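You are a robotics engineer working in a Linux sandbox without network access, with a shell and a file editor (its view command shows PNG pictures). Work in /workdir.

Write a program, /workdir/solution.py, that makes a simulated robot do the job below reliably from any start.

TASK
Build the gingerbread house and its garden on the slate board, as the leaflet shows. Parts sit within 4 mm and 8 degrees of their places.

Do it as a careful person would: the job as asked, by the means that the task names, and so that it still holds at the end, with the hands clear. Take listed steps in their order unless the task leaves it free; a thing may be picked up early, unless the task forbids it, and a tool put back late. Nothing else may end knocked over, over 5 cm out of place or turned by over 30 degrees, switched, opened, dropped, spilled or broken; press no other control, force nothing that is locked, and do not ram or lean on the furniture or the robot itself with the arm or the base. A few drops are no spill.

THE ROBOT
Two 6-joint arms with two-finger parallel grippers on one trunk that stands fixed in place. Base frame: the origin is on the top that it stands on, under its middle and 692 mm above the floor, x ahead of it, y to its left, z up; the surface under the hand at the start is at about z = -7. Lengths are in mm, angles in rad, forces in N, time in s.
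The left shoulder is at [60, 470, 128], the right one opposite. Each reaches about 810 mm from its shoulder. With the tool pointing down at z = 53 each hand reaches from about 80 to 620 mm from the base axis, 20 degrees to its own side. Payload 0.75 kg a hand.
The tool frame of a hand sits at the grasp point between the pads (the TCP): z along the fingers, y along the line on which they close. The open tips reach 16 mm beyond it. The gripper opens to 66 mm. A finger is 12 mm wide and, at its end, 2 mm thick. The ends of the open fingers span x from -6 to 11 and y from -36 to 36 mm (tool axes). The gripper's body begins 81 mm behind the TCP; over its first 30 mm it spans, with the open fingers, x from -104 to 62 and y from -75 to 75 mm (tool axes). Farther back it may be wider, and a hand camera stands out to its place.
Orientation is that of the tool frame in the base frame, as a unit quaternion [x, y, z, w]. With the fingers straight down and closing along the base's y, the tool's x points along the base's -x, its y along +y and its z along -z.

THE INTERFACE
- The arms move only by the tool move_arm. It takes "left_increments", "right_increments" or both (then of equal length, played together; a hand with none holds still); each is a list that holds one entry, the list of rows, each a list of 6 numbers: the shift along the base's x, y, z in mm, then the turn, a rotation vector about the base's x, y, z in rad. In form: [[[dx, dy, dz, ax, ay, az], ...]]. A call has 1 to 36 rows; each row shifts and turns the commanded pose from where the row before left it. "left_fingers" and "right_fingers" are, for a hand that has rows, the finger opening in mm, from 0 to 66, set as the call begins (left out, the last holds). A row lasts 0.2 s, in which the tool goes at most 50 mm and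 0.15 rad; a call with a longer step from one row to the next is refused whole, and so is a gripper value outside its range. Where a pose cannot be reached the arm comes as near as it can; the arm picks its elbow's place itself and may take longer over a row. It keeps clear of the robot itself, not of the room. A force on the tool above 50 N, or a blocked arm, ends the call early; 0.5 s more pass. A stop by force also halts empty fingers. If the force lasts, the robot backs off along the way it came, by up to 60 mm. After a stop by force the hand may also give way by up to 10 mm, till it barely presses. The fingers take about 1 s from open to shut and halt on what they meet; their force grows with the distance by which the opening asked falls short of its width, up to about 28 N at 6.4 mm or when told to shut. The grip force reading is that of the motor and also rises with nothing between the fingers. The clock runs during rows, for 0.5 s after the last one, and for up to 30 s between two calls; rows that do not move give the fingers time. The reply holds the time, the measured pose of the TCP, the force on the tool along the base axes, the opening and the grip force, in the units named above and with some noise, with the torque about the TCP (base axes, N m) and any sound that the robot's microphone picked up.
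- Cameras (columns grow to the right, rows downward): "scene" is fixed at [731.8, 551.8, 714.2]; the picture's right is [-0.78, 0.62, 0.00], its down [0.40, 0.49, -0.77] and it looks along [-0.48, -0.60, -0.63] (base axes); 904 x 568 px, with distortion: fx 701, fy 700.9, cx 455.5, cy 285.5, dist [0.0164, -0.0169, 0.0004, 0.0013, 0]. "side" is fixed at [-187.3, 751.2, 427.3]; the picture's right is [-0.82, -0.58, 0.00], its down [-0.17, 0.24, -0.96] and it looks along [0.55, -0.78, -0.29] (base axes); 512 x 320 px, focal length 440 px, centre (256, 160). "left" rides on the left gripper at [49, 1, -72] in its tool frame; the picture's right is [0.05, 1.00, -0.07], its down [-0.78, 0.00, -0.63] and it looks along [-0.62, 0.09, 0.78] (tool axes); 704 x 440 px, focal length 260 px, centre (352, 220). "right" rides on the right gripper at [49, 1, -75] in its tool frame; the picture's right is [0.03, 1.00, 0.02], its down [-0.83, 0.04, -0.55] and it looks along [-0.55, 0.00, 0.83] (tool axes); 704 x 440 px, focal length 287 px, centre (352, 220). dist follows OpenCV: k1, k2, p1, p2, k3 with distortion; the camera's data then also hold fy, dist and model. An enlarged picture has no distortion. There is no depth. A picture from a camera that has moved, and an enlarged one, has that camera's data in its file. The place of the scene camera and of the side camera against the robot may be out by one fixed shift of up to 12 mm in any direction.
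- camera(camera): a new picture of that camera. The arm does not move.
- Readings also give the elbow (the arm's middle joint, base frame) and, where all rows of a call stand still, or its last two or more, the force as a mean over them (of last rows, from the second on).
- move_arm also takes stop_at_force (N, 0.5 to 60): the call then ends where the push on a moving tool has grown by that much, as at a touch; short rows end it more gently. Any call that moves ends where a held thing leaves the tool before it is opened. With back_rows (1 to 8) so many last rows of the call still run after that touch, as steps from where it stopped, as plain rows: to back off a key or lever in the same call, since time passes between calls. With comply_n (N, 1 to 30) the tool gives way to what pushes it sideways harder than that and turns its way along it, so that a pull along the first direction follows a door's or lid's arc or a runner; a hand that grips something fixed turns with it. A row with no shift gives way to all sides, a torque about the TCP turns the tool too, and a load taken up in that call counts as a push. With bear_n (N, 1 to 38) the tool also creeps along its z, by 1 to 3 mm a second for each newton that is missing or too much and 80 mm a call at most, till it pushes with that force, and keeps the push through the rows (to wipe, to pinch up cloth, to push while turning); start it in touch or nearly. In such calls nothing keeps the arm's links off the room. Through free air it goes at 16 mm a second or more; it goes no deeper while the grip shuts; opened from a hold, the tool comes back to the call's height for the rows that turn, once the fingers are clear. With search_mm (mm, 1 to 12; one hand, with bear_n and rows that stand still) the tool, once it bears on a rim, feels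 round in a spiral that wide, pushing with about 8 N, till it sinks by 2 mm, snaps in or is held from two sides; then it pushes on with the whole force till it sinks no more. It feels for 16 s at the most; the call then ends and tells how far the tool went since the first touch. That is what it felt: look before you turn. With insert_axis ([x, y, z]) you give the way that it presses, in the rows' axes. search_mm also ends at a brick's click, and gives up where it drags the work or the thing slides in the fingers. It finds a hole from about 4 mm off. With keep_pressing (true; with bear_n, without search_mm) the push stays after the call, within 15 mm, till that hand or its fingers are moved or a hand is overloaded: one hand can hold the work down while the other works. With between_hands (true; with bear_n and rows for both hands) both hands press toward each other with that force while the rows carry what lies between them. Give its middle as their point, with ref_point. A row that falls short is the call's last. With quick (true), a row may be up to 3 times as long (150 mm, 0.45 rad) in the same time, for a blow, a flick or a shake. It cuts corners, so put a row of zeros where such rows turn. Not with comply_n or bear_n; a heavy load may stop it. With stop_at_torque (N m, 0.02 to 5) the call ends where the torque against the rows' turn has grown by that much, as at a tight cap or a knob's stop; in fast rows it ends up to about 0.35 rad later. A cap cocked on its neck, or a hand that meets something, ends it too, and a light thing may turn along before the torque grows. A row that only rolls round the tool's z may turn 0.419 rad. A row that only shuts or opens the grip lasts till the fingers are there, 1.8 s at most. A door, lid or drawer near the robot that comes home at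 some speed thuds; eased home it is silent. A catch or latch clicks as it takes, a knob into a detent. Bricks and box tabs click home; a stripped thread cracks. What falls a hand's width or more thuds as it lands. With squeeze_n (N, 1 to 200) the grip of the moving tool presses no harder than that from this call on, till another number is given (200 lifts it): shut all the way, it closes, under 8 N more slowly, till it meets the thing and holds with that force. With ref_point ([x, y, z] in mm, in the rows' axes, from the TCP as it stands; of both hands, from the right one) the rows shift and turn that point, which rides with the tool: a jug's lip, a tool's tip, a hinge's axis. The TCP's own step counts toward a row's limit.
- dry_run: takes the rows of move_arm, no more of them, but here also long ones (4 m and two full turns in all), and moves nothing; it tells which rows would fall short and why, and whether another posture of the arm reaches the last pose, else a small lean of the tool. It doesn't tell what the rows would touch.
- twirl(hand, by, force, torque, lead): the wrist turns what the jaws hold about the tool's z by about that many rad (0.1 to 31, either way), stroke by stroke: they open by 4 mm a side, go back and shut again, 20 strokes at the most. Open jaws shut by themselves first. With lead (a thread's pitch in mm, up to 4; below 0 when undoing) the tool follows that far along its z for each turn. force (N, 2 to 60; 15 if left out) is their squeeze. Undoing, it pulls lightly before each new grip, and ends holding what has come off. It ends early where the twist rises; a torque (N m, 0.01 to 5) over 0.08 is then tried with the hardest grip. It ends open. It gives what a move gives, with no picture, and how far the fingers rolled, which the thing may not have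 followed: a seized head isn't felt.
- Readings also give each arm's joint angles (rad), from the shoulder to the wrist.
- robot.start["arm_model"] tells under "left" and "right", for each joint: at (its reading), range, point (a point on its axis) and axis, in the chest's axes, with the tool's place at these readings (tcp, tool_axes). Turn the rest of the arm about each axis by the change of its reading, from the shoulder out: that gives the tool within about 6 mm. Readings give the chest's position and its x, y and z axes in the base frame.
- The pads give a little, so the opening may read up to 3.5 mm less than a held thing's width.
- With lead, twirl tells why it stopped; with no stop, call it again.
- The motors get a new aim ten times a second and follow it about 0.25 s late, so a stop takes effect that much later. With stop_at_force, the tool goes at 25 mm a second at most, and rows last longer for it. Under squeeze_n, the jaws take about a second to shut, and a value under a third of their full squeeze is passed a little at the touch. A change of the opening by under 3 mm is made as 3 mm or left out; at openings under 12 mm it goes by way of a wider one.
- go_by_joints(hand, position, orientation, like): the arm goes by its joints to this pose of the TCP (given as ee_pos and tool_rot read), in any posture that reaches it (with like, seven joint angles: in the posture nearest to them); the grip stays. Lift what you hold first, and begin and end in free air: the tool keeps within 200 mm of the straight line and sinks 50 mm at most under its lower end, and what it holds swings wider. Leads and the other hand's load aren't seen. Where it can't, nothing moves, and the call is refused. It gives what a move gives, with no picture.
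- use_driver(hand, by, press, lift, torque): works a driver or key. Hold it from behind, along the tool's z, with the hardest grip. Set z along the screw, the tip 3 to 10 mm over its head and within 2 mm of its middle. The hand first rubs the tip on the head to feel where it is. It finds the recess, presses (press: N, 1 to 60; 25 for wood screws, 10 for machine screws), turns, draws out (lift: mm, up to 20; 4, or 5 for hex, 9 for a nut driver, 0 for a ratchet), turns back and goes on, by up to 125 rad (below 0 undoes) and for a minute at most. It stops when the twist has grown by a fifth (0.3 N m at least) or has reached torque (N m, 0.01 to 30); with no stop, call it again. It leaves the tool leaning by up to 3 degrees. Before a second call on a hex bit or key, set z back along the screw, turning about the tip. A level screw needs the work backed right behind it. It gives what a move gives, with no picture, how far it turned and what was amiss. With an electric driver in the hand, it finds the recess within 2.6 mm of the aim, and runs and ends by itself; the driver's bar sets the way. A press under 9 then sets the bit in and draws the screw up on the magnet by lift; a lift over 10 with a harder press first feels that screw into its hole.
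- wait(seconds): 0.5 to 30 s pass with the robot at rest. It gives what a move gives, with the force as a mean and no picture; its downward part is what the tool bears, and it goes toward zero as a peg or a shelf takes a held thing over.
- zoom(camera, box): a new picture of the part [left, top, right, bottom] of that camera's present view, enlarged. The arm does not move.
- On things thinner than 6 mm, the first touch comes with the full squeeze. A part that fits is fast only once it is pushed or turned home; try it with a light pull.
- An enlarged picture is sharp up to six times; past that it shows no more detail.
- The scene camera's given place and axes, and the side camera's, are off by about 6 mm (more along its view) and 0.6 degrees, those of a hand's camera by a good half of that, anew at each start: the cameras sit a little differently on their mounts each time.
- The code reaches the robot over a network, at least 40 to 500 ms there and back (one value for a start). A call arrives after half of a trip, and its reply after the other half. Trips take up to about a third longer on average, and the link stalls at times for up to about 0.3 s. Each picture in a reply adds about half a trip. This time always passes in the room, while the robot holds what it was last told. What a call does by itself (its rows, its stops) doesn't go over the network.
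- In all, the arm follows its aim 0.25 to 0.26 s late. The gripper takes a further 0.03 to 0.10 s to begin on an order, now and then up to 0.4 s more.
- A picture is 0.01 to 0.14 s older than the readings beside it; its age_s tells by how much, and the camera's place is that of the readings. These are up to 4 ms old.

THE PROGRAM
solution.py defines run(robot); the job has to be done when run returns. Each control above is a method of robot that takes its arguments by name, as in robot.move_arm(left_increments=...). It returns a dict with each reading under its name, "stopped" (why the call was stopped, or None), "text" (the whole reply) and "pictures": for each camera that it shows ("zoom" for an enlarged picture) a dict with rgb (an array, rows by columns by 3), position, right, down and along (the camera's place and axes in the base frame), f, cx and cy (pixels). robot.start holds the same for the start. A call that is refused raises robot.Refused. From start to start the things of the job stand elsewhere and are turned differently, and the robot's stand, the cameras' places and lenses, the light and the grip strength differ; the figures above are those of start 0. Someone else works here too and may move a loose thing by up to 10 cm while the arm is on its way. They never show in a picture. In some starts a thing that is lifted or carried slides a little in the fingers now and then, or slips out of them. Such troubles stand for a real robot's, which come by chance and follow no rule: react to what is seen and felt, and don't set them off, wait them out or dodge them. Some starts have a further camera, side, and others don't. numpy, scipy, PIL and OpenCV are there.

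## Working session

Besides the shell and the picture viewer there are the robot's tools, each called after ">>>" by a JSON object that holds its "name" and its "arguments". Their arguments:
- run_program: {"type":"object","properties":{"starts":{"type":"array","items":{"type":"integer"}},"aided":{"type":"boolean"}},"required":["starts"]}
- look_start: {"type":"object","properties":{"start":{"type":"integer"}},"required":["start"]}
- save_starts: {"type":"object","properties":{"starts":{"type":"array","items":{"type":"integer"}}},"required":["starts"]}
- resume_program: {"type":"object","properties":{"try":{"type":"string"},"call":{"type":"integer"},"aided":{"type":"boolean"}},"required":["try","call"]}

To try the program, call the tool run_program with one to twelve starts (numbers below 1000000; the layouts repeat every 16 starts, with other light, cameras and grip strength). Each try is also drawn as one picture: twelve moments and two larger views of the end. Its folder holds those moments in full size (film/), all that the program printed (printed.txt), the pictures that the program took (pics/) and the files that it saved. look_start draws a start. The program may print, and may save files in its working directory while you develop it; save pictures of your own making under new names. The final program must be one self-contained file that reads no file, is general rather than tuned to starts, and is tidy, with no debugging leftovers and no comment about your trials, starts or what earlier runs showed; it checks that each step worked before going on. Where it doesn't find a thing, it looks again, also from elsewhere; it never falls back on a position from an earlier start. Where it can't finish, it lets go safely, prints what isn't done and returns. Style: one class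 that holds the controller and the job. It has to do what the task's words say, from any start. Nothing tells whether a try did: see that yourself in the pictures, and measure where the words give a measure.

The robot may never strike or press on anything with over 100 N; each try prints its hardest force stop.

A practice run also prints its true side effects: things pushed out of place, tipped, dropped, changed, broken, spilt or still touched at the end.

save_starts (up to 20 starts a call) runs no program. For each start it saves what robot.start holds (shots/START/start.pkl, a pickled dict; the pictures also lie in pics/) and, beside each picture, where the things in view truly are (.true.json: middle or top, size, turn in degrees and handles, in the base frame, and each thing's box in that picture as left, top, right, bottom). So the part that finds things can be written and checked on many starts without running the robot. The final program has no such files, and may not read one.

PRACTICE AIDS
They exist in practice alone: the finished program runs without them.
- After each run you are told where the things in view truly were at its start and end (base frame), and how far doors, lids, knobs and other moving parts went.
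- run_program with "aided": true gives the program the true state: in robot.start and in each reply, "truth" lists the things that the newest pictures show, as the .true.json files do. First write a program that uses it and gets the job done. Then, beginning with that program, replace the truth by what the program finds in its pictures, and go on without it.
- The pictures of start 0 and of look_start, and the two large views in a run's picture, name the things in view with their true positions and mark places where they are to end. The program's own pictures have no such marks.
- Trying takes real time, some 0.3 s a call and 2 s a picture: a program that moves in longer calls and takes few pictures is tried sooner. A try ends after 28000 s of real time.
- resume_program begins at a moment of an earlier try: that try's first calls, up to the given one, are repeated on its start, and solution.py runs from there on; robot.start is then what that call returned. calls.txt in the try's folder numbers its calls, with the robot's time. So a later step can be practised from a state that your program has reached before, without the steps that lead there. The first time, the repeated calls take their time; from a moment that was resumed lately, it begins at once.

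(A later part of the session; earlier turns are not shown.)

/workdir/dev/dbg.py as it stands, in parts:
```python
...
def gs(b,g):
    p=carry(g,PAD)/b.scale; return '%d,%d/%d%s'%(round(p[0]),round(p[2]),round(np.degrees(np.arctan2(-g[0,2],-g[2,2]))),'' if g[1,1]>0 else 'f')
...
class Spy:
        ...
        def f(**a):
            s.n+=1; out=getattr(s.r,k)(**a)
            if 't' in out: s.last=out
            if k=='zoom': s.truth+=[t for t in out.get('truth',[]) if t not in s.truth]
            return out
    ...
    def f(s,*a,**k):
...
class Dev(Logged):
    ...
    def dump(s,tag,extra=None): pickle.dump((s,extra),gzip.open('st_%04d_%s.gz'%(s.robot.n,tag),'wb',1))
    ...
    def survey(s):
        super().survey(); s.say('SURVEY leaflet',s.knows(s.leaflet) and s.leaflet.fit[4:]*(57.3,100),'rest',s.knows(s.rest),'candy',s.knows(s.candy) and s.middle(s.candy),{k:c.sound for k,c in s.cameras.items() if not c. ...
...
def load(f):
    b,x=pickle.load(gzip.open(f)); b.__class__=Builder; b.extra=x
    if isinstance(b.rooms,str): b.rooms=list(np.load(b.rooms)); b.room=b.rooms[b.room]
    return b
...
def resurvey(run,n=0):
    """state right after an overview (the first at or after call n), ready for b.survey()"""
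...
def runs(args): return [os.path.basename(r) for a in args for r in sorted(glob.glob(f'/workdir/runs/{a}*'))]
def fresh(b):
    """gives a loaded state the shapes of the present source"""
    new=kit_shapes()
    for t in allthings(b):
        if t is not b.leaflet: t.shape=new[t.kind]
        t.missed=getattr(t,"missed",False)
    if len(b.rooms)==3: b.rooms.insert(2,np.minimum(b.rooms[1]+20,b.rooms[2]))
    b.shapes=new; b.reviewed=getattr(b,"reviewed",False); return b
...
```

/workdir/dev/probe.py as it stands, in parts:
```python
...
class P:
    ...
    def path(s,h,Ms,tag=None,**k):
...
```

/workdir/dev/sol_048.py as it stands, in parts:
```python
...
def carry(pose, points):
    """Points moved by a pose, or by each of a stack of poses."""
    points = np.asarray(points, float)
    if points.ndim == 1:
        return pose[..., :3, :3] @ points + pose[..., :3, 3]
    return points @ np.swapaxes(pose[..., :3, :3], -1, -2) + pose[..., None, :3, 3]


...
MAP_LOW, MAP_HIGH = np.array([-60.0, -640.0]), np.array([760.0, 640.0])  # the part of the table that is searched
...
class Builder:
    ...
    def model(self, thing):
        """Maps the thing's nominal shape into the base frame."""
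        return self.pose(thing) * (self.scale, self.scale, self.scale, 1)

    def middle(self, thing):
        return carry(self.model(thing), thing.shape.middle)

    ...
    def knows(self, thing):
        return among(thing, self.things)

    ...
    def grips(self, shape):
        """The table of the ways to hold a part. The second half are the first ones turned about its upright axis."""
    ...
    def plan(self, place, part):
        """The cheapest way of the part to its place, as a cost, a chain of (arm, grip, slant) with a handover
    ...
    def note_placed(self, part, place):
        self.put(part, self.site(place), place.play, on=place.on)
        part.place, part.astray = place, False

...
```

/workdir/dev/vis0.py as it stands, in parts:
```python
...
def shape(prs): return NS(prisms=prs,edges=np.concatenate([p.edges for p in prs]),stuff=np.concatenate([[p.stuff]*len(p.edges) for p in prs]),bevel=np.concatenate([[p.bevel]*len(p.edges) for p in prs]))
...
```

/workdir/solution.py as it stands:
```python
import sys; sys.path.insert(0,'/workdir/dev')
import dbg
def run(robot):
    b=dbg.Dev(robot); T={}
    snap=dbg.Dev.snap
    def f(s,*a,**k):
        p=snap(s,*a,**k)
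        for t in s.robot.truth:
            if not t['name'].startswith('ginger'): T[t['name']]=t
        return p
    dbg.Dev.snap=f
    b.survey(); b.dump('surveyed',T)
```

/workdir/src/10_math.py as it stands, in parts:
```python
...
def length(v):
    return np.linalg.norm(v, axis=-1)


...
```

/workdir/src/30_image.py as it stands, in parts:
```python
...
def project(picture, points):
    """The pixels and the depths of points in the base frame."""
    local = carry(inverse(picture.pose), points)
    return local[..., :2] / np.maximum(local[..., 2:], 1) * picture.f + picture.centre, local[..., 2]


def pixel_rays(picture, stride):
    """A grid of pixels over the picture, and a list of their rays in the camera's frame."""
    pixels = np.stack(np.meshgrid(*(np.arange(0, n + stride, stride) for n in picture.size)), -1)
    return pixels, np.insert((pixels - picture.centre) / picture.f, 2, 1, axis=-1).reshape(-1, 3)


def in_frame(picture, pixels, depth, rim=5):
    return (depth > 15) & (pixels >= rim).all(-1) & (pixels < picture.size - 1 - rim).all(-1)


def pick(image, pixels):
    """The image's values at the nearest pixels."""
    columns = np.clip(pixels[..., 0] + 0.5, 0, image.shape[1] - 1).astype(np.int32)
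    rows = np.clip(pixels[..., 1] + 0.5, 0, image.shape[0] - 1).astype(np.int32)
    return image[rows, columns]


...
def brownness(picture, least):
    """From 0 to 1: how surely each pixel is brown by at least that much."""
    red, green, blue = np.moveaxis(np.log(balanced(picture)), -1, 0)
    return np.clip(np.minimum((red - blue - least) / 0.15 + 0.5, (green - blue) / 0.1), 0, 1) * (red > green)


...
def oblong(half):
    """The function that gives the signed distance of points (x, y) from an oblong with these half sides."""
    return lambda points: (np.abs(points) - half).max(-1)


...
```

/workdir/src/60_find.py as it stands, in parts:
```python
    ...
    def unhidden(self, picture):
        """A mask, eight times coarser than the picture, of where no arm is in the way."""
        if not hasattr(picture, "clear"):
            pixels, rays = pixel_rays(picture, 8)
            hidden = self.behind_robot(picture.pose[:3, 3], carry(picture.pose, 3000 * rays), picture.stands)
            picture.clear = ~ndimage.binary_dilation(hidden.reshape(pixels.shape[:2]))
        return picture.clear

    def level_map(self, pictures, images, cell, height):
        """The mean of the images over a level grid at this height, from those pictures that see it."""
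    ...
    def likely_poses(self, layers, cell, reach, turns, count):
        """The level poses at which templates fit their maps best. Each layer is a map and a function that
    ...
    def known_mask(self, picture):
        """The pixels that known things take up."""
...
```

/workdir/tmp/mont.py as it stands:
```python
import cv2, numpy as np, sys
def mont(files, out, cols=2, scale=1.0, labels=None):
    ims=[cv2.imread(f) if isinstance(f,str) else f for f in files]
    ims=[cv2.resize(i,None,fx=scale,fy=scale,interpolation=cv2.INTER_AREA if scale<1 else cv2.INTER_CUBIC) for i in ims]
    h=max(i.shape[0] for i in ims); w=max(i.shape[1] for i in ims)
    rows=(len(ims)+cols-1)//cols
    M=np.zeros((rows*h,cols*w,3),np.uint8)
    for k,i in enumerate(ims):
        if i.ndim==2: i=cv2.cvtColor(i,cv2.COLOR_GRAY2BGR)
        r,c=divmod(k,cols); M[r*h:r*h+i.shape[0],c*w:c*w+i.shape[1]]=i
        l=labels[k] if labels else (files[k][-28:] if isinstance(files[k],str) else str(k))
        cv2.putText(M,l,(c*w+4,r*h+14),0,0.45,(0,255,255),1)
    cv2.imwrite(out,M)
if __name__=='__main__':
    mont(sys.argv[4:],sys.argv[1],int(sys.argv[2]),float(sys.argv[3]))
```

>>> {"name": "run_program", "arguments": {"starts": [206,193,209,195,196,198,204,207], "aided": true}}

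```text
start 206: the program ran to its end; ended at 78 s after 38 calls; force stops 0; side effects: none; picture: runs/050_start206/film.png
truly, at the start (base frame, mm): slate board middle [249.0, 94.0, 2.0], turned -111.0 degrees; gingerbread side wall middle [243.0, 419.0, 47.0], turned 97.0 degrees; gingerbread side wall middle [286.0, 424.0, 47.0], turned 97.0 degrees; gingerbread gable middle [416.0, 441.0, 75.0], turned 97.0 degrees; gingerbread gable middle [373.0, 436.0, 75.0], turned -83.0 degrees; gingerbread lower tree half middle [376.0, -192.0, 49.0], turned 102.0 degrees; gingerbread lower tree half middle [297.0, -209.0, 49.0], turned -78.0 degrees; gingerbread upper tree half middle [336.0, -201.0, 49.0], turned -78.0 degrees; gingerbread upper tree half middle [416.0, -184.0, 49.0], turned 102.0 degrees; gingerbread fence middle [177.0, -235.0, 27.0], turned 102.0 degrees; gingerbread fence middle [217.0, -227.0, 27.0], turned 102.0 degrees; gingerbread toadstool middle [257.0, -218.0, 30.0], turned 102.0 degrees; gingerbread roof panel middle [330.0, 430.0, 51.0], turned -83.0 degrees; gingerbread roof panel middle [460.0, 447.0, 51.0], turned -83.0 degrees; candy stick middle [319.0, -379.0, -2.0], turned 6.0 degrees; narrow biscuit rack middle [297.0, -209.0, 7.0], turned -78.0 degrees
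truly, at the end (base frame, mm): slate board middle [249.0, 94.0, 2.0], turned -111.0 degrees; gingerbread side wall middle [243.0, 419.0, 47.0], turned 97.0 degrees; gingerbread side wall middle [286.0, 424.0, 47.0], turned 97.0 degrees; gingerbread gable middle [416.0, 441.0, 75.0], turned 97.0 degrees; gingerbread gable middle [373.0, 436.0, 75.0], turned -83.0 degrees; gingerbread lower tree half middle [376.0, -192.0, 49.0], turned 102.0 degrees; gingerbread lower tree half middle [297.0, -209.0, 49.0], turned -78.0 degrees; gingerbread upper tree half middle [336.0, -201.0, 49.0], turned -78.0 degrees; gingerbread upper tree half middle [416.0, -184.0, 49.0], turned 102.0 degrees; gingerbread fence middle [177.0, -235.0, 27.0], turned 102.0 degrees; gingerbread fence middle [217.0, -227.0, 27.0], turned 102.0 degrees; gingerbread toadstool middle [257.0, -218.0, 30.0], turned 102.0 degrees; gingerbread roof panel middle [330.0, 430.0, 51.0], turned -83.0 degrees; gingerbread roof panel middle [460.0, 447.0, 51.0], turned -83.0 degrees; candy stick middle [319.0, -379.0, -2.0], turned 6.0 degrees; wide biscuit rack middle [351.0, 433.0, 7.0], turned -83.0 degrees

start 193: the program ran to its end; ended at 76 s after 42 calls; force stops 0; side effects: none; picture: runs/050_start193/film.png
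truly, at the start (base frame, mm): slate board middle [323.0, 74.0, 3.0], turned -96.0 degrees; gingerbread side wall middle [269.0, 426.0, 49.0], turned 109.0 degrees; gingerbread side wall middle [312.0, 440.0, 49.0], turned 109.0 degrees; gingerbread gable middle [439.0, 483.0, 78.0], turned 109.0 degrees; gingerbread gable middle [482.0, 497.0, 78.0], turned 109.0 degrees; gingerbread lower tree half middle [304.0, -214.0, 51.0], turned 94.0 degrees; gingerbread lower tree half middle [387.0, -208.0, 51.0], turned -86.0 degrees; gingerbread upper tree half middle [346.0, -211.0, 51.0], turned -86.0 degrees; gingerbread upper tree half middle [429.0, -205.0, 51.0], turned 94.0 degrees; gingerbread fence middle [179.0, -223.0, 28.0], turned 94.0 degrees; gingerbread fence middle [221.0, -220.0, 28.0], turned 94.0 degrees; gingerbread toadstool middle [262.0, -217.0, 32.0], turned 94.0 degrees; gingerbread roof panel middle [354.0, 454.0, 53.0], turned 109.0 degrees; gingerbread roof panel middle [397.0, 468.0, 53.0], turned 109.0 degrees; candy stick middle [358.0, -346.0, -1.0], turned 20.0 degrees; wide biscuit rack middle [376.0, 461.0, 7.0], turned -71.0 degrees
truly, at the end (base frame, mm): slate board middle [323.0, 74.0, 3.0], turned -96.0 degrees; gingerbread side wall middle [269.0, 426.0, 49.0], turned 109.0 degrees; gingerbread side wall middle [312.0, 440.0, 49.0], turned 109.0 degrees; gingerbread gable middle [439.0, 483.0, 78.0], turned 109.0 degrees; gingerbread gable middle [482.0, 497.0, 78.0], turned 109.0 degrees; gingerbread lower tree half middle [304.0, -214.0, 51.0], turned 94.0 degrees; gingerbread lower tree half middle [387.0, -208.0, 51.0], turned -86.0 degrees; gingerbread upper tree half middle [346.0, -211.0, 51.0], turned -86.0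 degrees; gingerbread upper tree half middle [429.0, -205.0, 51.0], turned 94.0 degrees; gingerbread fence middle [179.0, -223.0, 28.0], turned 94.0 degrees; gingerbread fence middle [221.0, -220.0, 28.0], turned 94.0 degrees; gingerbread toadstool middle [262.0, -217.0, 32.0], turned 94.0 degrees; gingerbread roof panel middle [354.0, 454.0, 53.0], turned 109.0 degrees; gingerbread roof panel middle [397.0, 468.0, 53.0], turned 109.0 degrees; candy stick middle [358.0, -346.0, -1.0], turned 20.0 degrees; narrow biscuit rack middle [304.0, -214.0, 7.0], turned -86.0 degrees

start 209: the program ran to its end; ended at 72 s after 38 calls; force stops 0; side effects: none; picture: runs/050_start209/film.png
truly, at the start (base frame, mm): slate board middle [323.0, 74.0, 3.0], turned -96.0 degrees; gingerbread side wall middle [269.0, 426.0, 49.0], turned 109.0 degrees; gingerbread side wall middle [312.0, 440.0, 49.0], turned 109.0 degrees; gingerbread gable middle [439.0, 483.0, 78.0], turned 109.0 degrees; gingerbread gable middle [482.0, 497.0, 78.0], turned 109.0 degrees; gingerbread lower tree half middle [304.0, -214.0, 51.0], turned 94.0 degrees; gingerbread lower tree half middle [387.0, -208.0, 51.0], turned -86.0 degrees; gingerbread upper tree half middle [346.0, -211.0, 51.0], turned -86.0 degrees; gingerbread upper tree half middle [429.0, -205.0, 51.0], turned 94.0 degrees; gingerbread fence middle [179.0, -223.0, 28.0], turned 94.0 degrees; gingerbread fence middle [221.0, -220.0, 28.0], turned 94.0 degrees; gingerbread toadstool middle [262.0, -217.0, 32.0], turned 94.0 degrees; gingerbread roof panel middle [354.0, 454.0, 53.0], turned 109.0 degrees; gingerbread roof panel middle [397.0, 468.0, 53.0], turned 109.0 degrees; candy stick middle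 [358.0, -346.0, -1.0], turned 20.0 degrees; narrow biscuit rack middle [304.0, -214.0, 7.0], turned -86.0 degrees
truly, at the end (base frame, mm): slate board middle [323.0, 74.0, 3.0], turned -96.0 degrees; gingerbread side wall middle [269.0, 426.0, 49.0], turned 109.0 degrees; gingerbread side wall middle [312.0, 440.0, 49.0], turned 109.0 degrees; gingerbread gable middle [439.0, 483.0, 78.0], turned 109.0 degrees; gingerbread gable middle [482.0, 497.0, 78.0], turned 109.0 degrees; gingerbread lower tree half middle [304.0, -214.0, 51.0], turned 94.0 degrees; gingerbread lower tree half middle [387.0, -208.0, 51.0], turned -86.0 degrees; gingerbread upper tree half middle [346.0, -211.0, 51.0], turned -86.0 degrees; gingerbread upper tree half middle [429.0, -205.0, 51.0], turned 94.0 degrees; gingerbread fence middle [179.0, -223.0, 28.0], turned 94.0 degrees; gingerbread fence middle [221.0, -220.0, 28.0], turned 94.0 degrees; gingerbread toadstool middle [262.0, -217.0, 32.0], turned 94.0 degrees; gingerbread roof panel middle [354.0, 454.0, 53.0], turned 109.0 degrees; gingerbread roof panel middle [397.0, 468.0, 53.0], turned 109.0 degrees; candy stick middle [358.0, -346.0, -1.0], turned 20.0 degrees; narrow biscuit rack middle [304.0, -214.0, 7.0], turned -86.0 degrees

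start 195: the program ran to its end; ended at 73 s after 42 calls; force stops 0; side effects: none; picture: runs/050_start195/film.png
truly, at the start (base frame, mm): slate board middle [232.0, -8.0, 9.0], turned 91.0 degrees; gingerbread side wall middle [158.0, 234.0, 53.0], turned 117.0 degrees; gingerbread side wall middle [196.0, 253.0, 53.0], turned 117.0 degrees; gingerbread gable middle [308.0, 311.0, 80.0], turned 117.0 degrees; gingerbread gable middle [346.0, 330.0, 80.0], turned 117.0 degrees; gingerbread lower tree half middle [333.0, -259.0, 55.0], turned 96.0 degrees; gingerbread lower tree half middle [450.0, -246.0, 55.0], turned 96.0 degrees; gingerbread upper tree half middle [411.0, -250.0, 55.0], turned 96.0 degrees; gingerbread upper tree half middle [372.0, -255.0, 55.0], turned 96.0 degrees; gingerbread fence middle [216.0, -272.0, 33.0], turned 96.0 degrees; gingerbread fence middle [255.0, -268.0, 33.0], turned 96.0 degrees; gingerbread toadstool middle [294.0, -263.0, 36.0], turned 96.0 degrees; gingerbread roof panel middle [233.0, 272.0, 57.0], turned 117.0 degrees; gingerbread roof panel middle [271.0, 292.0, 57.0], turned 117.0 degrees; candy stick middle [278.0, -420.0, 6.0], turned 8.0 degrees; gherkins jar middle [482.0, 69.0, 66.0], turned -136.0 degrees
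truly, at the end (base frame, mm): slate board middle [232.0, -8.0, 9.0], turned 91.0 degrees; gingerbread side wall middle [158.0, 234.0, 53.0], turned 117.0 degrees; gingerbread side wall middle [196.0, 253.0, 53.0], turned 117.0 degrees; gingerbread gable middle [308.0, 311.0, 80.0], turned 117.0 degrees; gingerbread gable middle [346.0, 330.0, 80.0], turned 117.0 degrees; gingerbread lower tree half middle [333.0, -259.0, 55.0], turned 96.0 degrees; gingerbread lower tree half middle [450.0, -246.0, 55.0], turned 96.0 degrees; gingerbread upper tree half middle [411.0, -250.0, 55.0], turned 96.0 degrees; gingerbread upper tree half middle [372.0, -255.0, 55.0], turned 96.0 degrees; gingerbread fence middle [216.0, -272.0, 33.0], turned 96.0 degrees; gingerbread fence middle [255.0, -268.0, 33.0], turned 96.0 degrees; gingerbread toadstool middle [294.0, -263.0, 36.0], turned 96.0 degrees; gingerbread roof panel middle [233.0, 272.0, 57.0], turned 117.0 degrees; gingerbread roof panel middle [271.0, 292.0, 57.0], turned 117.0 degrees; candy stick middle [278.0, -420.0, 6.0], turned 8.0 degrees; stick rest middle [296.0, -346.0, 13.0], turned -81.0 degrees

start 196: the program ran to its end; ended at 70 s after 42 calls; force stops 0; side effects: none; picture: runs/050_start196/film.png
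truly, at the start (base frame, mm): slate board middle [245.0, 96.0, 1.0], turned 98.0 degrees; gingerbread side wall middle [345.0, 401.0, 47.0], turned -73.0 degrees; gingerbread side wall middle [260.0, 376.0, 47.0], turned 107.0 degrees; gingerbread gable middle [387.0, 414.0, 75.0], turned 107.0 degrees; gingerbread gable middle [430.0, 426.0, 75.0], turned 107.0 degrees; gingerbread lower tree half middle [399.0, -222.0, 49.0], turned 89.0 degrees; gingerbread lower tree half middle [358.0, -221.0, 49.0], turned 89.0 degrees; gingerbread upper tree half middle [316.0, -220.0, 49.0], turned 89.0 degrees; gingerbread upper tree half middle [440.0, -222.0, 49.0], turned 89.0 degrees; gingerbread fence middle [193.0, -218.0, 26.0], turned 89.0 degrees; gingerbread fence middle [234.0, -219.0, 26.0], turned 89.0 degrees; gingerbread toadstool middle [275.0, -219.0, 30.0], turned 89.0 degrees; gingerbread roof panel middle [302.0, 388.0, 51.0], turned 107.0 degrees; gingerbread roof panel middle [217.0, 363.0, 51.0], turned -73.0 degrees; candy stick middle [216.0, -344.0, -3.0], turned -31.0 degrees; narrow biscuit rack middle [316.0, -220.0, 5.0], turned -91.0 degrees
truly, at the end (base frame, mm): slate board middle [245.0, 96.0, 1.0], turned 98.0 degrees; gingerbread side wall middle [345.0, 401.0, 47.0], turned -73.0 degrees; gingerbread side wall middle [260.0, 376.0, 47.0], turned 107.0 degrees; gingerbread gable middle [387.0, 414.0, 75.0], turned 107.0 degrees; gingerbread gable middle [430.0, 426.0, 75.0], turned 107.0 degrees; gingerbread lower tree half middle [399.0, -222.0, 49.0], turned 89.0 degrees; gingerbread lower tree half middle [358.0, -221.0, 49.0], turned 89.0 degrees; gingerbread upper tree half middle [316.0, -220.0, 49.0], turned 89.0 degrees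; gingerbread upper tree half middle [440.0, -222.0, 49.0], turned 89.0 degrees; gingerbread fence middle [193.0, -218.0, 26.0], turned 89.0 degrees; gingerbread fence middle [234.0, -219.0, 26.0], turned 89.0 degrees; gingerbread toadstool middle [275.0, -219.0, 30.0], turned 89.0 degrees; gingerbread roof panel middle [302.0, 388.0, 51.0], turned 107.0 degrees; gingerbread roof panel middle [217.0, 363.0, 51.0], turned -73.0 degrees; candy stick middle [216.0, -344.0, -3.0], turned -31.0 degrees; wide biscuit rack middle [323.0, 395.0, 5.0], turned -73.0 degrees

start 198: the program ran to its end; ended at 83 s after 42 calls; force stops 0; side effects: none; picture: runs/050_start198/film.png
truly, at the start (base frame, mm): slate board middle [233.0, 16.0, -1.0], turned -87.0 degrees; gingerbread side wall middle [230.0, 277.0, 41.0], turned -82.0 degrees; gingerbread side wall middle [270.0, 283.0, 41.0], turned 98.0 degrees; gingerbread gable middle [310.0, 289.0, 67.0], turned 98.0 degrees; gingerbread gable middle [150.0, 266.0, 67.0], turned -82.0 degrees; gingerbread lower tree half middle [309.0, -231.0, 43.0], turned 99.0 degrees; gingerbread lower tree half middle [346.0, -224.0, 43.0], turned 99.0 degrees; gingerbread upper tree half middle [383.0, -218.0, 43.0], turned 99.0 degrees; gingerbread upper tree half middle [421.0, -212.0, 43.0], turned 99.0 degrees; gingerbread fence middle [198.0, -249.0, 22.0], turned 99.0 degrees; gingerbread fence middle [235.0, -243.0, 22.0], turned 99.0 degrees; gingerbread toadstool middle [272.0, -237.0, 25.0], turned 99.0 degrees; gingerbread roof panel middle [350.0, 294.0, 45.0], turned 98.0 degrees; gingerbread roof panel middle [190.0, 272.0, 45.0], turned 98.0 degrees; candy stick middle [306.0, -312.0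, -4.0], turned -180.0 degrees; pepper mill middle [493.0, 177.0, 74.0], turned -29.0 degrees
truly, at the end (base frame, mm): slate board middle [233.0, 16.0, -1.0], turned -87.0 degrees; gingerbread side wall middle [230.0, 277.0, 41.0], turned -82.0 degrees; gingerbread side wall middle [270.0, 283.0, 41.0], turned 98.0 degrees; gingerbread gable middle [310.0, 289.0, 67.0], turned 98.0 degrees; gingerbread gable middle [150.0, 266.0, 67.0], turned -82.0 degrees; gingerbread lower tree half middle [309.0, -231.0, 43.0], turned 99.0 degrees; gingerbread lower tree half middle [346.0, -224.0, 43.0], turned 99.0 degrees; gingerbread upper tree half middle [383.0, -218.0, 43.0], turned 99.0 degrees; gingerbread upper tree half middle [421.0, -212.0, 43.0], turned 99.0 degrees; gingerbread fence middle [198.0, -249.0, 22.0], turned 99.0 degrees; gingerbread fence middle [235.0, -243.0, 22.0], turned 99.0 degrees; gingerbread toadstool middle [272.0, -237.0, 25.0], turned 99.0 degrees; gingerbread roof panel middle [350.0, 294.0, 45.0], turned 98.0 degrees; gingerbread roof panel middle [190.0, 272.0, 45.0], turned 98.0 degrees; candy stick middle [306.0, -312.0, -4.0], turned -180.0 degrees; wide biscuit rack middle [250.0, 280.0, 3.0], turned -82.0 degrees

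start 204: the program ran to its end; ended at 59 s after 40 calls; force stops 0; side effects: none; picture: runs/050_start204/film.png
truly, at the start (base frame, mm): slate board middle [204.0, 60.0, 1.0], turned 178.0 degrees; gingerbread side wall middle [373.0, 277.0, 43.0], turned 106.0 degrees; gingerbread side wall middle [412.0, 288.0, 43.0], turned 106.0 degrees; gingerbread gable middle [528.0, 321.0, 69.0], turned 106.0 degrees; gingerbread gable middle [566.0, 331.0, 69.0], turned 106.0 degrees; gingerbread lower tree half middle [219.0, -159.0, 45.0], turned 97.0 degrees; gingerbread lower tree half middle [256.0, -155.0, 45.0], turned 97.0 degrees; gingerbread upper tree half middle [293.0, -150.0, 45.0], turned 97.0 degrees; gingerbread upper tree half middle [330.0, -146.0, 45.0], turned 97.0 degrees; gingerbread fence middle [108.0, -173.0, 24.0], turned 97.0 degrees; gingerbread fence middle [145.0, -168.0, 24.0], turned 97.0 degrees; gingerbread toadstool middle [182.0, -164.0, 28.0], turned 97.0 degrees; gingerbread roof panel middle [450.0, 299.0, 47.0], turned 106.0 degrees; gingerbread roof panel middle [489.0, 310.0, 47.0], turned 106.0 degrees; candy stick middle [201.0, -305.0, -2.0], turned 14.0 degrees; wide biscuit rack middle [470.0, 304.0, 6.0], turned -74.0 degrees
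truly, at the end (base frame, mm): slate board middle [204.0, 60.0, 1.0], turned 178.0 degrees; gingerbread side wall middle [373.0, 277.0, 43.0], turned 106.0 degrees; gingerbread side wall middle [412.0, 288.0, 43.0], turned 106.0 degrees; gingerbread gable middle [528.0, 321.0, 69.0], turned 106.0 degrees; gingerbread gable middle [566.0, 331.0, 69.0], turned 106.0 degrees; gingerbread lower tree half middle [219.0, -159.0, 45.0], turned 97.0 degrees; gingerbread lower tree half middle [256.0, -155.0, 45.0], turned 97.0 degrees; gingerbread upper tree half middle [293.0, -150.0, 45.0], turned 97.0 degrees; gingerbread upper tree half middle [330.0, -146.0, 45.0], turned 97.0 degrees; gingerbread fence middle [108.0, -173.0, 24.0], turned 97.0 degrees; gingerbread fence middle [145.0, -168.0, 24.0], turned 97.0 degrees; gingerbread toadstool middle [182.0, -164.0, 28.0], turned 97.0 degrees; gingerbread roof panel middle [450.0, 299.0, 47.0], turned 106.0 degrees; gingerbread roof panel middle [489.0, 310.0, 47.0], turned 106.0 degrees; candy stick middle [201.0, -305.0, -2.0], turned 14.0 degrees; stick rest middle [160.0, -270.0, 6.0], turned -69.0 degrees

start 207: the program ran to its end; ended at 63 s after 40 calls; force stops 0; side effects: none; picture: runs/050_start207/film.png
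truly, at the start (base frame, mm): slate board middle [318.0, 66.0, 0.0], turned -6.0 degrees; gingerbread side wall middle [403.0, 369.0, 46.0], turned 106.0 degrees; gingerbread side wall middle [445.0, 381.0, 46.0], turned 106.0 degrees; gingerbread gable middle [488.0, 393.0, 74.0], turned 106.0 degrees; gingerbread gable middle [530.0, 405.0, 74.0], turned 106.0 degrees; gingerbread lower tree half middle [379.0, -215.0, 48.0], turned -84.0 degrees; gingerbread lower tree half middle [339.0, -220.0, 48.0], turned -84.0 degrees; gingerbread upper tree half middle [298.0, -224.0, 48.0], turned -84.0 degrees; gingerbread upper tree half middle [257.0, -229.0, 48.0], turned -84.0 degrees; gingerbread fence middle [135.0, -243.0, 25.0], turned 96.0 degrees; gingerbread fence middle [176.0, -238.0, 25.0], turned 96.0 degrees; gingerbread toadstool middle [217.0, -233.0, 29.0], turned 97.0 degrees; gingerbread roof panel middle [318.0, 345.0, 50.0], turned 106.0 degrees; gingerbread roof panel middle [361.0, 357.0, 50.0], turned 106.0 degrees; candy stick middle [250.0, -454.0, -3.0], turned 31.0 degrees; narrow biscuit rack middle [257.0, -229.0, 5.0], turned -84.0 degrees
truly, at the end (base frame, mm): slate board middle [318.0, 66.0, 0.0], turned -6.0 degrees; gingerbread side wall middle [403.0, 369.0, 46.0], turned 106.0 degrees; gingerbread side wall middle [445.0, 381.0, 46.0], turned 106.0 degrees; gingerbread gable middle [488.0, 393.0, 74.0], turned 106.0 degrees; gingerbread gable middle [530.0, 405.0, 74.0], turned 106.0 degrees; gingerbread lower tree half middle [379.0, -215.0, 48.0], turned -84.0 degrees; gingerbread lower tree half middle [339.0, -220.0, 48.0], turned -84.0 degrees; gingerbread upper tree half middle [298.0, -224.0, 48.0], turned -84.0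 degrees; gingerbread upper tree half middle [257.0, -229.0, 48.0], turned -84.0 degrees; gingerbread fence middle [135.0, -243.0, 25.0], turned 96.0 degrees; gingerbread fence middle [176.0, -238.0, 25.0], turned 96.0 degrees; gingerbread toadstool middle [217.0, -233.0, 29.0], turned 97.0 degrees; gingerbread roof panel middle [318.0, 345.0, 50.0], turned 106.0 degrees; gingerbread roof panel middle [361.0, 357.0, 50.0], turned 106.0 degrees; candy stick middle [250.0, -454.0, -3.0], turned 31.0 degrees; narrow biscuit rack middle [257.0, -229.0, 5.0], turned -84.0 degrees
```

```bash
cd /workdir && cp dev/sol_048.py solution.py; cat > tmp/k1.py <<'EOF'
import sys; sys.path.insert(0,'/workdir/dev')
from dbg import *
from mont import mont
def built(r):
    b=fresh(load(glob.glob(f'/workdir/runs/{r}/st_*surveyed.gz')[0]))
    for pl in b.places[:-1]:
        b.note_placed(next(p for p in b.parts if p.kind==pl.kind and not p.place),pl)
    return b
def ps(b,p):
    G=b.grips(p.part.shape).poses
    return '%.1f '%p.cost+' '.join(a.name[0]+gs(b,G[g])+'S%.0f'%np.degrees(sl)*int(sl!=0) for a,g,sl in p.chain)
if __name__=='__main__':
    ims=[];L=[]
    for r in runs(['050']):
        b=built(r); T=b.extra; t=T.get('stick rest')
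        print(r[-3:],'rest',b.knows(b.rest) and b.middle(b.rest),'true',t and (t['centre'],t['yaw'],t['size']),[(k,v['centre']) for k,v in T.items() if k not in('stick rest','slate board','candy stick') and 'rack' not in k])
        print('    ',' | '.join(ps(b,b.plan(b.places[-1],b.candy)) for b.room in b.rooms))
        h=[(np.array(m)<0).sum(-1)*8 for m in b.rooms[:2]]
        im=cv2.resize(np.clip(np.stack([h[0]*.5,h[1],h[1]],-1),0,255).astype(np.uint8),None,fx=4,fy=4,interpolation=0)
        for th in b.things:
            for p in carry(b.model(th),th.shape.edges[::3,0]):
                cv2.circle(im,tuple(((p[:2]-MAP_LOW)/2+2).astype(int)[::-1].tolist()),0,(0,0,255) if th is b.candy else (0,160,0))
        ims.append(im);L.append(r[-3:])
    mont(ims,'/workdir/tmp/m.png',3,.8,L)
EOF
python3 tmp/k1.py
```

```text
193 rest [ 348.  -300.     5.5] true ([340.0, -295.0, 5.0], -84.0, [29.0, 94.0, 24.0]) []
     6.7 r50,10/10 l0,10/-60f | 6.7 r50,10/10 l0,10/-60f | 6.7 r50,10/10 l0,10/-60f | 6.7 r50,10/10 l0,10/-60f
195 rest [ 288.  -352.     9.7] true ([296.0, -346.0, 13.0], -81.0, [27.0, 88.0, 22.0]) [('coconut milk tin', [394.0, 482.0, 54.0])]
     3.6 r0,9/0 | 3.6 r0,9/0 | 3.6 r0,9/0 | 3.6 r0,9/0
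196 rest [ 348.  -364.     2.4] true ([345.0, -363.0, 3.0], -89.0, [29.0, 93.0, 23.0]) []
     4.3 r0,10/-40f | 4.3 r0,10/-40f | 4.3 r0,10/-40f | 4.3 r0,10/-40f
198 rest [ 328.  -376.     2.9] true ([324.0, -367.0, 3.0], 47.0, [26.0, 85.0, 21.0]) [('hob cream bottle', [466.0, 474.0, 102.0]), ('pepper mill', [493.0, 177.0, 74.0])]
     4.2 r0,10/10 | 4.2 r0,10/10 | 4.2 r0,10/10 | 4.2 r0,10/10
204 rest [ 156.  -280.     2.2] true ([160.0, -270.0, 6.0], -69.0, [26.0, 84.0, 21.0]) []
     4.5 r30,10/0 | 4.5 r30,10/0 | 4.5 r30,10/0 | 4.5 r30,10/0
206 rest False true None [('coconut milk tin', [479.0, 269.0, 50.0])]
     15.1 r-15,10/-30fS55 l30,10/60 | 7.1 r-30,9/-10f l0,10/60 | 6.6 r50,10/0 l0,10/-60 | 6.6 r50,10/0 l0,10/-60
207 rest [ 212. -368.    4.] true ([224.0, -368.0, 5.0], 92.0, [29.0, 92.0, 23.0]) [('leaflet', [573.0, -409.0, 116.0])]
     4.9 r50,10/40 | 4.9 r50,10/40 | 4.4 r15,10/40 | 4.2 r0,10/40
209 rest False true ([340.0, -295.0, 5.0], -84.0, [29.0, 94.0, 24.0]) []
     14.5 r50,10/30S-55 l0,10/-60f | 6.6 r50,10/0 l0,10/-60f | 6.6 r50,10/0 l0,10/-60f | 6.6 r50,10/0 l0,10/-60f
```

View /workdir/tmp/m.png

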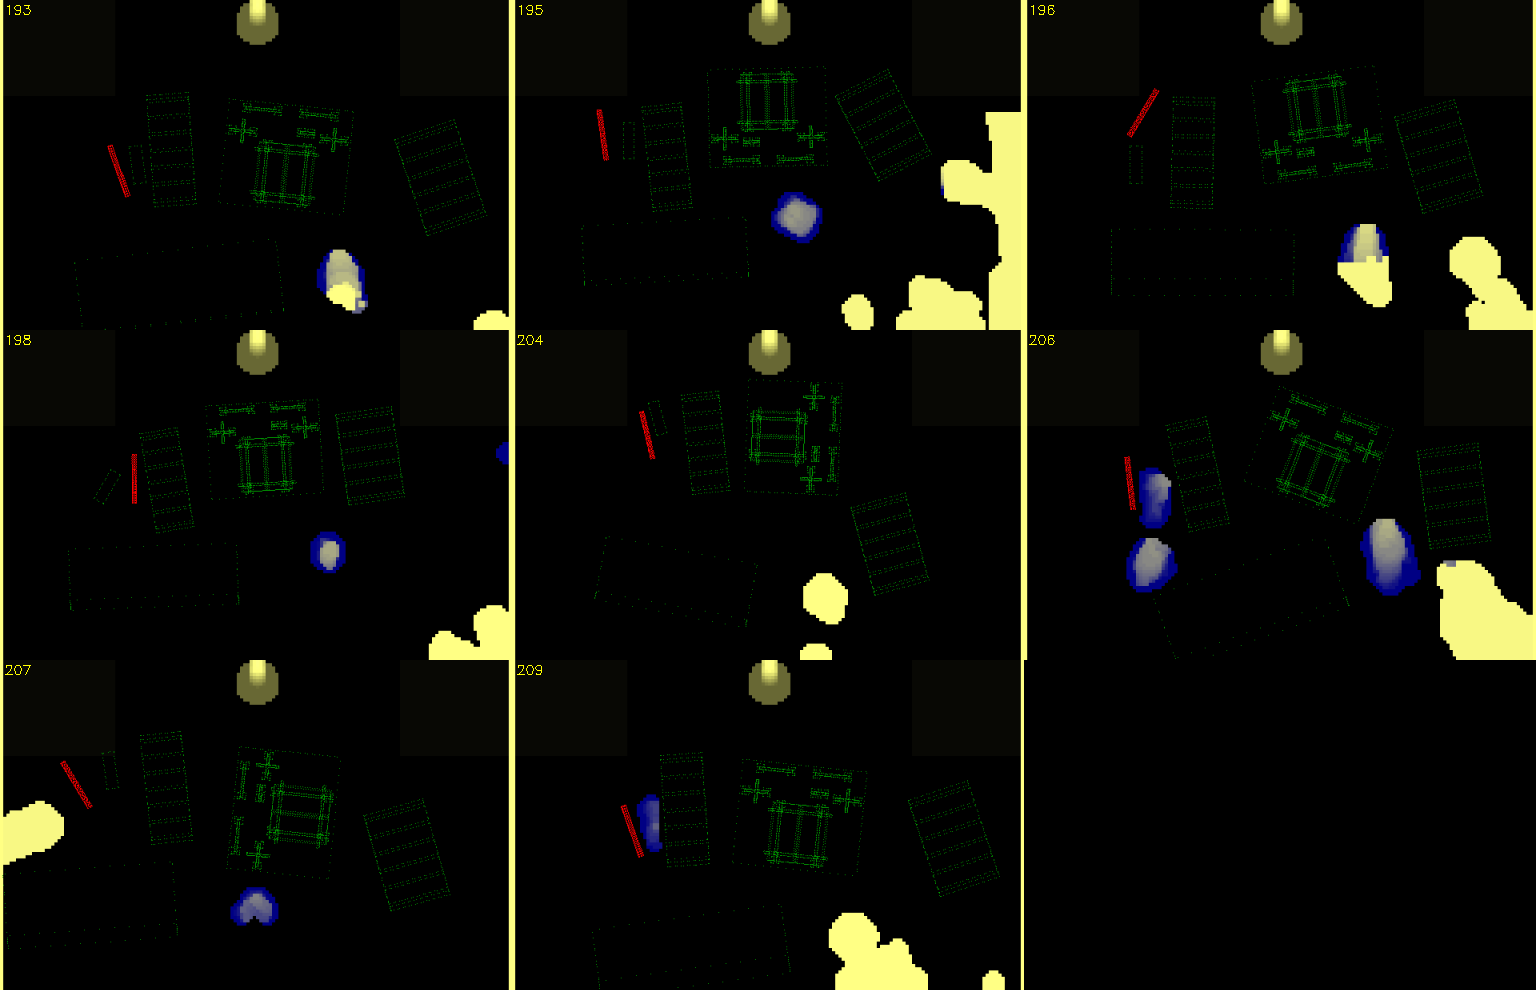

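```bash
cd /workdir && cat > tmp/k2.py <<'EOF'
import sys; sys.path.insert(0,'/workdir/dev')
from dbg import *
from mont import mont
TRUE={'193':(340,-295,6),'209':(340,-295,6),'195':(296,-346,9),'196':(345,-363,1),'198':(324,-367,137),'204':(160,-270,21),'207':(224,-368,2),'206':(360,-322,0)}
ims=[];L=[]
for r in runs(['050']):
    b,P=resurvey(r); got=[]
    b.find_leaflet=lambda P:None; b.map_room=lambda P:None; b.find_rest=lambda P:got.extend(P)
    b.survey(); P=got; t=np.array(TRUE[r[-3:]])
    section=oblong(b.rest.shape.high[:2]*b.scale-2); out=[]
    for least in (0.3,0.2):
        images=[brownness(p,least)*~b.known_mask(p) for p in P]
        low=b.level_map(P,images,4,8)-b.level_map(P,images,4,70)
        out.append(' '.join('%.2f(%d)'%(f,length(p[:2,3]-t[:2])) for f,p in b.likely_poses([(low,section)],4,68,np.arange(24)*np.pi/24,3)))
        if least==.3: ims.append(cv2.resize((np.clip(low,0,1)*255).astype(np.uint8),None,fx=1.5,fy=1.5));L.append(r[-3:])
    # known things hide the ground instead of counting against it
    for p in P:
        px,_=pixel_rays(p,8); p.clear=b.unhidden(p)&~pick(b.known_mask(p),px)
    images=[brownness(p,0.3) for p in P]
    low=b.level_map(P,images,4,8)-b.level_map(P,images,4,70)
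    out.append(' '.join('%.2f(%d)'%(f,length(p[:2,3]-t[:2])) for f,p in b.likely_poses([(low,section)],4,68,np.arange(24)*np.pi/24,3)))
    ims.append(cv2.resize((np.clip(low,0,1)*255).astype(np.uint8),None,fx=1.5,fy=1.5));L.append(r[-3:]+' hide')
    print(r[-3:],' | '.join(out),flush=True)
mont(ims,'/workdir/tmp/m.png',4,.8,L)
EOF
python3 tmp/k2.py
```

```text
193 0.55(9) 0.39(349) 0.39(668) | 0.54(13) 0.39(668) 0.39(353) | 0.63(12) 0.39(349) 0.39(668)
195 0.64(10) 0.51(266) 0.45(302) | 0.63(7) 0.51(262) 0.48(259) | 0.72(10) 0.51(266) 0.45(302)
196 0.68(3) 0.44(366) 0.43(244) | 0.67(3) 0.44(244) 0.44(369) | 0.76(3) 0.44(366) 0.42(244)
198 0.50(9) 0.48(279) 0.45(279) | 0.52(9) 0.50(279) 0.43(212) | 0.53(9) 0.47(279) 0.46(279)
204 0.49(10) 0.48(423) 0.47(418) | 0.50(423) 0.50(418) 0.49(10) | 0.49(10) 0.48(423) 0.47(418)
206 0.52(312) 0.48(339) 0.39(397) | 0.50(310) 0.46(795) 0.45(235) | 0.52(312) 0.48(339) 0.45(12)
207 0.64(12) 0.64(376) 0.62(374) | 0.69(12) 0.65(376) 0.61(292) | 0.64(376) 0.63(12) 0.62(374)
209 0.37(663) 0.36(344) 0.34(8) | 0.40(8) 0.37(663) 0.36(344) | 0.45(8) 0.37(663) 0.36(344)
```

View /workdir/tmp/m.png

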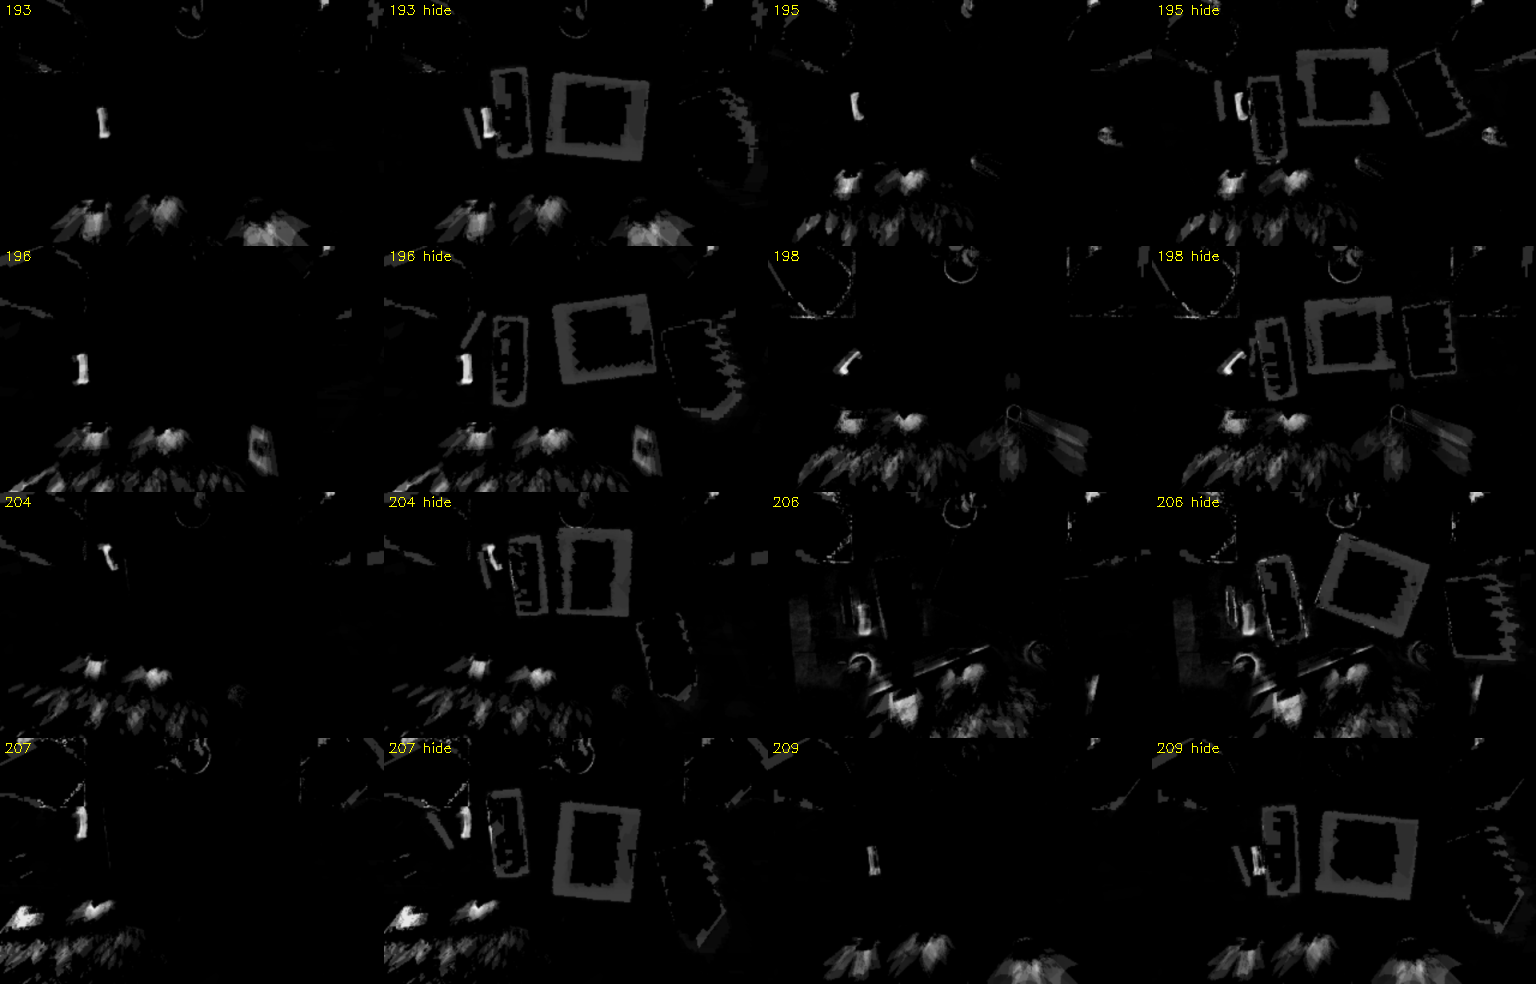

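```bash
cd /workdir && cat > tmp/k3.py <<'EOF'
import sys; sys.path.insert(0,'/workdir/dev')
from dbg import *
from mont import mont
TRUE={'193':(340,-295,6),'209':(340,-295,6),'195':(296,-346,9),'196':(345,-363,1),'198':(324,-367,137),'204':(160,-270,21),'207':(224,-368,2),'206':(360,-322,0)}
D={}; ims=[];L=[]
for r in runs(['050']):
    b,P=resurvey(r); got=[]
    b.map_room=lambda P:None; b.find_rest=lambda P:got.extend(P)
    b.survey(); P=got; t=np.array(TRUE[r[-3:]])
    K=[b.known_mask(p) for p in P]; d={}
    for least in (0.3,0.2,0.15):
        images=[brownness(p,least)*~k for p,k in zip(P,K)]
        for h in (2,8,16,40,70,100): d[least,h]=b.level_map(P,images,4,h)
    for h in (2,8,16,40,70,100): d['k',h]=b.level_map(P,[~k for k in K],4,h)
    D[r[-3:]]=(t,d)
    if r[-3:] in('206','209'):
        for p in P:
            px,dep=project(p,np.r_[t[:2],4.])
            if in_frame(p,px,dep,30):
                w=int(90*p.f/dep); im=cv2.getRectSubPix(p.rgb[...,::-1].astype(np.uint8).copy(),(2*w,2*w),tuple(map(float,px)))
                br=cv2.getRectSubPix((brownness(p,.3)*255*np.where(b.known_mask(p),.3,1)).astype(np.uint8),(2*w,2*w),tuple(map(float,px)))
                ims+=[cv2.resize(im,(130,130)),cv2.resize(br,(130,130))]; L+=[r[-3:],'']
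pickle.dump(D,open('/workdir/tmp/rest.pkl','wb')); mont(ims,'/workdir/tmp/m.png',10,1.0,L)
EOF
python3 tmp/k3.py; cat > tmp/k4.py <<'EOF'
import sys; sys.path.insert(0,'/workdir/dev')
from dbg import *
D=pickle.load(open('/workdir/tmp/rest.pkl','rb'))
V={'now':lambda d:d[.3,8]-d[.3,70],'half':lambda d:d[.3,8]-.5*d[.3,70],'sq':lambda d:d[.3,8]**2-d[.3,70]**2,'lin-sq':lambda d:d[.3,8]-d[.3,70]**2,
   'lin-sq.2':lambda d:d[.2,8]-d[.2,70]**2,'norm':lambda d:d[.3,8]/np.maximum(d['k',8],.6)-d[.3,70]**2,'norm.2':lambda d:d[.2,8]/np.maximum(d['k',8],.6)-d[.2,70]**2}
B={n:load(glob.glob(f'/workdir/runs/050_start{n}/st_*surveyed.gz')[0]) for n in D}
for k,f in V.items():
    out=[]
    for n,(t,d) in D.items():
        b=B[n]; R=[(x,length(p[:2,3]-t[:2])) for x,p in b.likely_poses([(f(d),oblong(b.rest.shape.high[:2]*b.scale-2))],4,68,np.arange(24)*np.pi/24,6)]
        out.append('%.2f(%2d)/%.2f'%(*max([x for x in R if x[1]<25],default=(0,0)),max([x[0] for x in R if x[1]>50],default=0)))
    print('%-9s'%k,'  '.join(out))
EOF
python3 tmp/k4.py
```

```text
now       0.55( 9)/0.39  0.64(10)/0.26  0.68( 3)/0.30  0.50( 9)/0.29  0.49(10)/0.00  0.38(12)/0.36  0.64(12)/0.26  0.34( 8)/0.37
half      0.64(12)/0.39  0.65( 7)/0.28  0.72( 3)/0.30  0.53( 1)/0.33  0.57(10)/0.00  0.47(12)/0.37  0.68( 4)/0.29  0.42( 8)/0.38
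sq        0.56( 9)/0.29  0.56( 7)/0.00  0.69( 3)/0.00  0.44( 9)/0.00  0.45(10)/0.00  0.46( 8)/0.32  0.65( 4)/0.00  0.00( 0)/0.27
lin-sq    0.66( 9)/0.42  0.68( 7)/0.32  0.76( 3)/0.30  0.54( 1)/0.29  0.58(10)/0.29  0.49(12)/0.42  0.71( 4)/0.32  0.45( 8)/0.41
lin-sq.2  0.64(13)/0.43  0.73( 7)/0.39  0.75( 3)/0.33  0.57( 9)/0.46  0.60(10)/0.37  0.00( 0)/0.46  0.75(12)/0.37  0.52( 8)/0.41
norm      0.79( 8)/0.45  0.77( 7)/0.41  0.87( 3)/0.34  0.63( 1)/0.31  0.66( 6)/0.38  0.58(12)/0.52  0.76( 4)/0.44  0.65( 8)/0.42
norm.2    0.76( 9)/0.45  0.82(10)/0.49  0.87( 3)/0.36  0.66( 1)/0.53  0.68(10)/0.46  0.45(16)/0.53  0.79(12)/0.50  0.77( 8)/0.43
```

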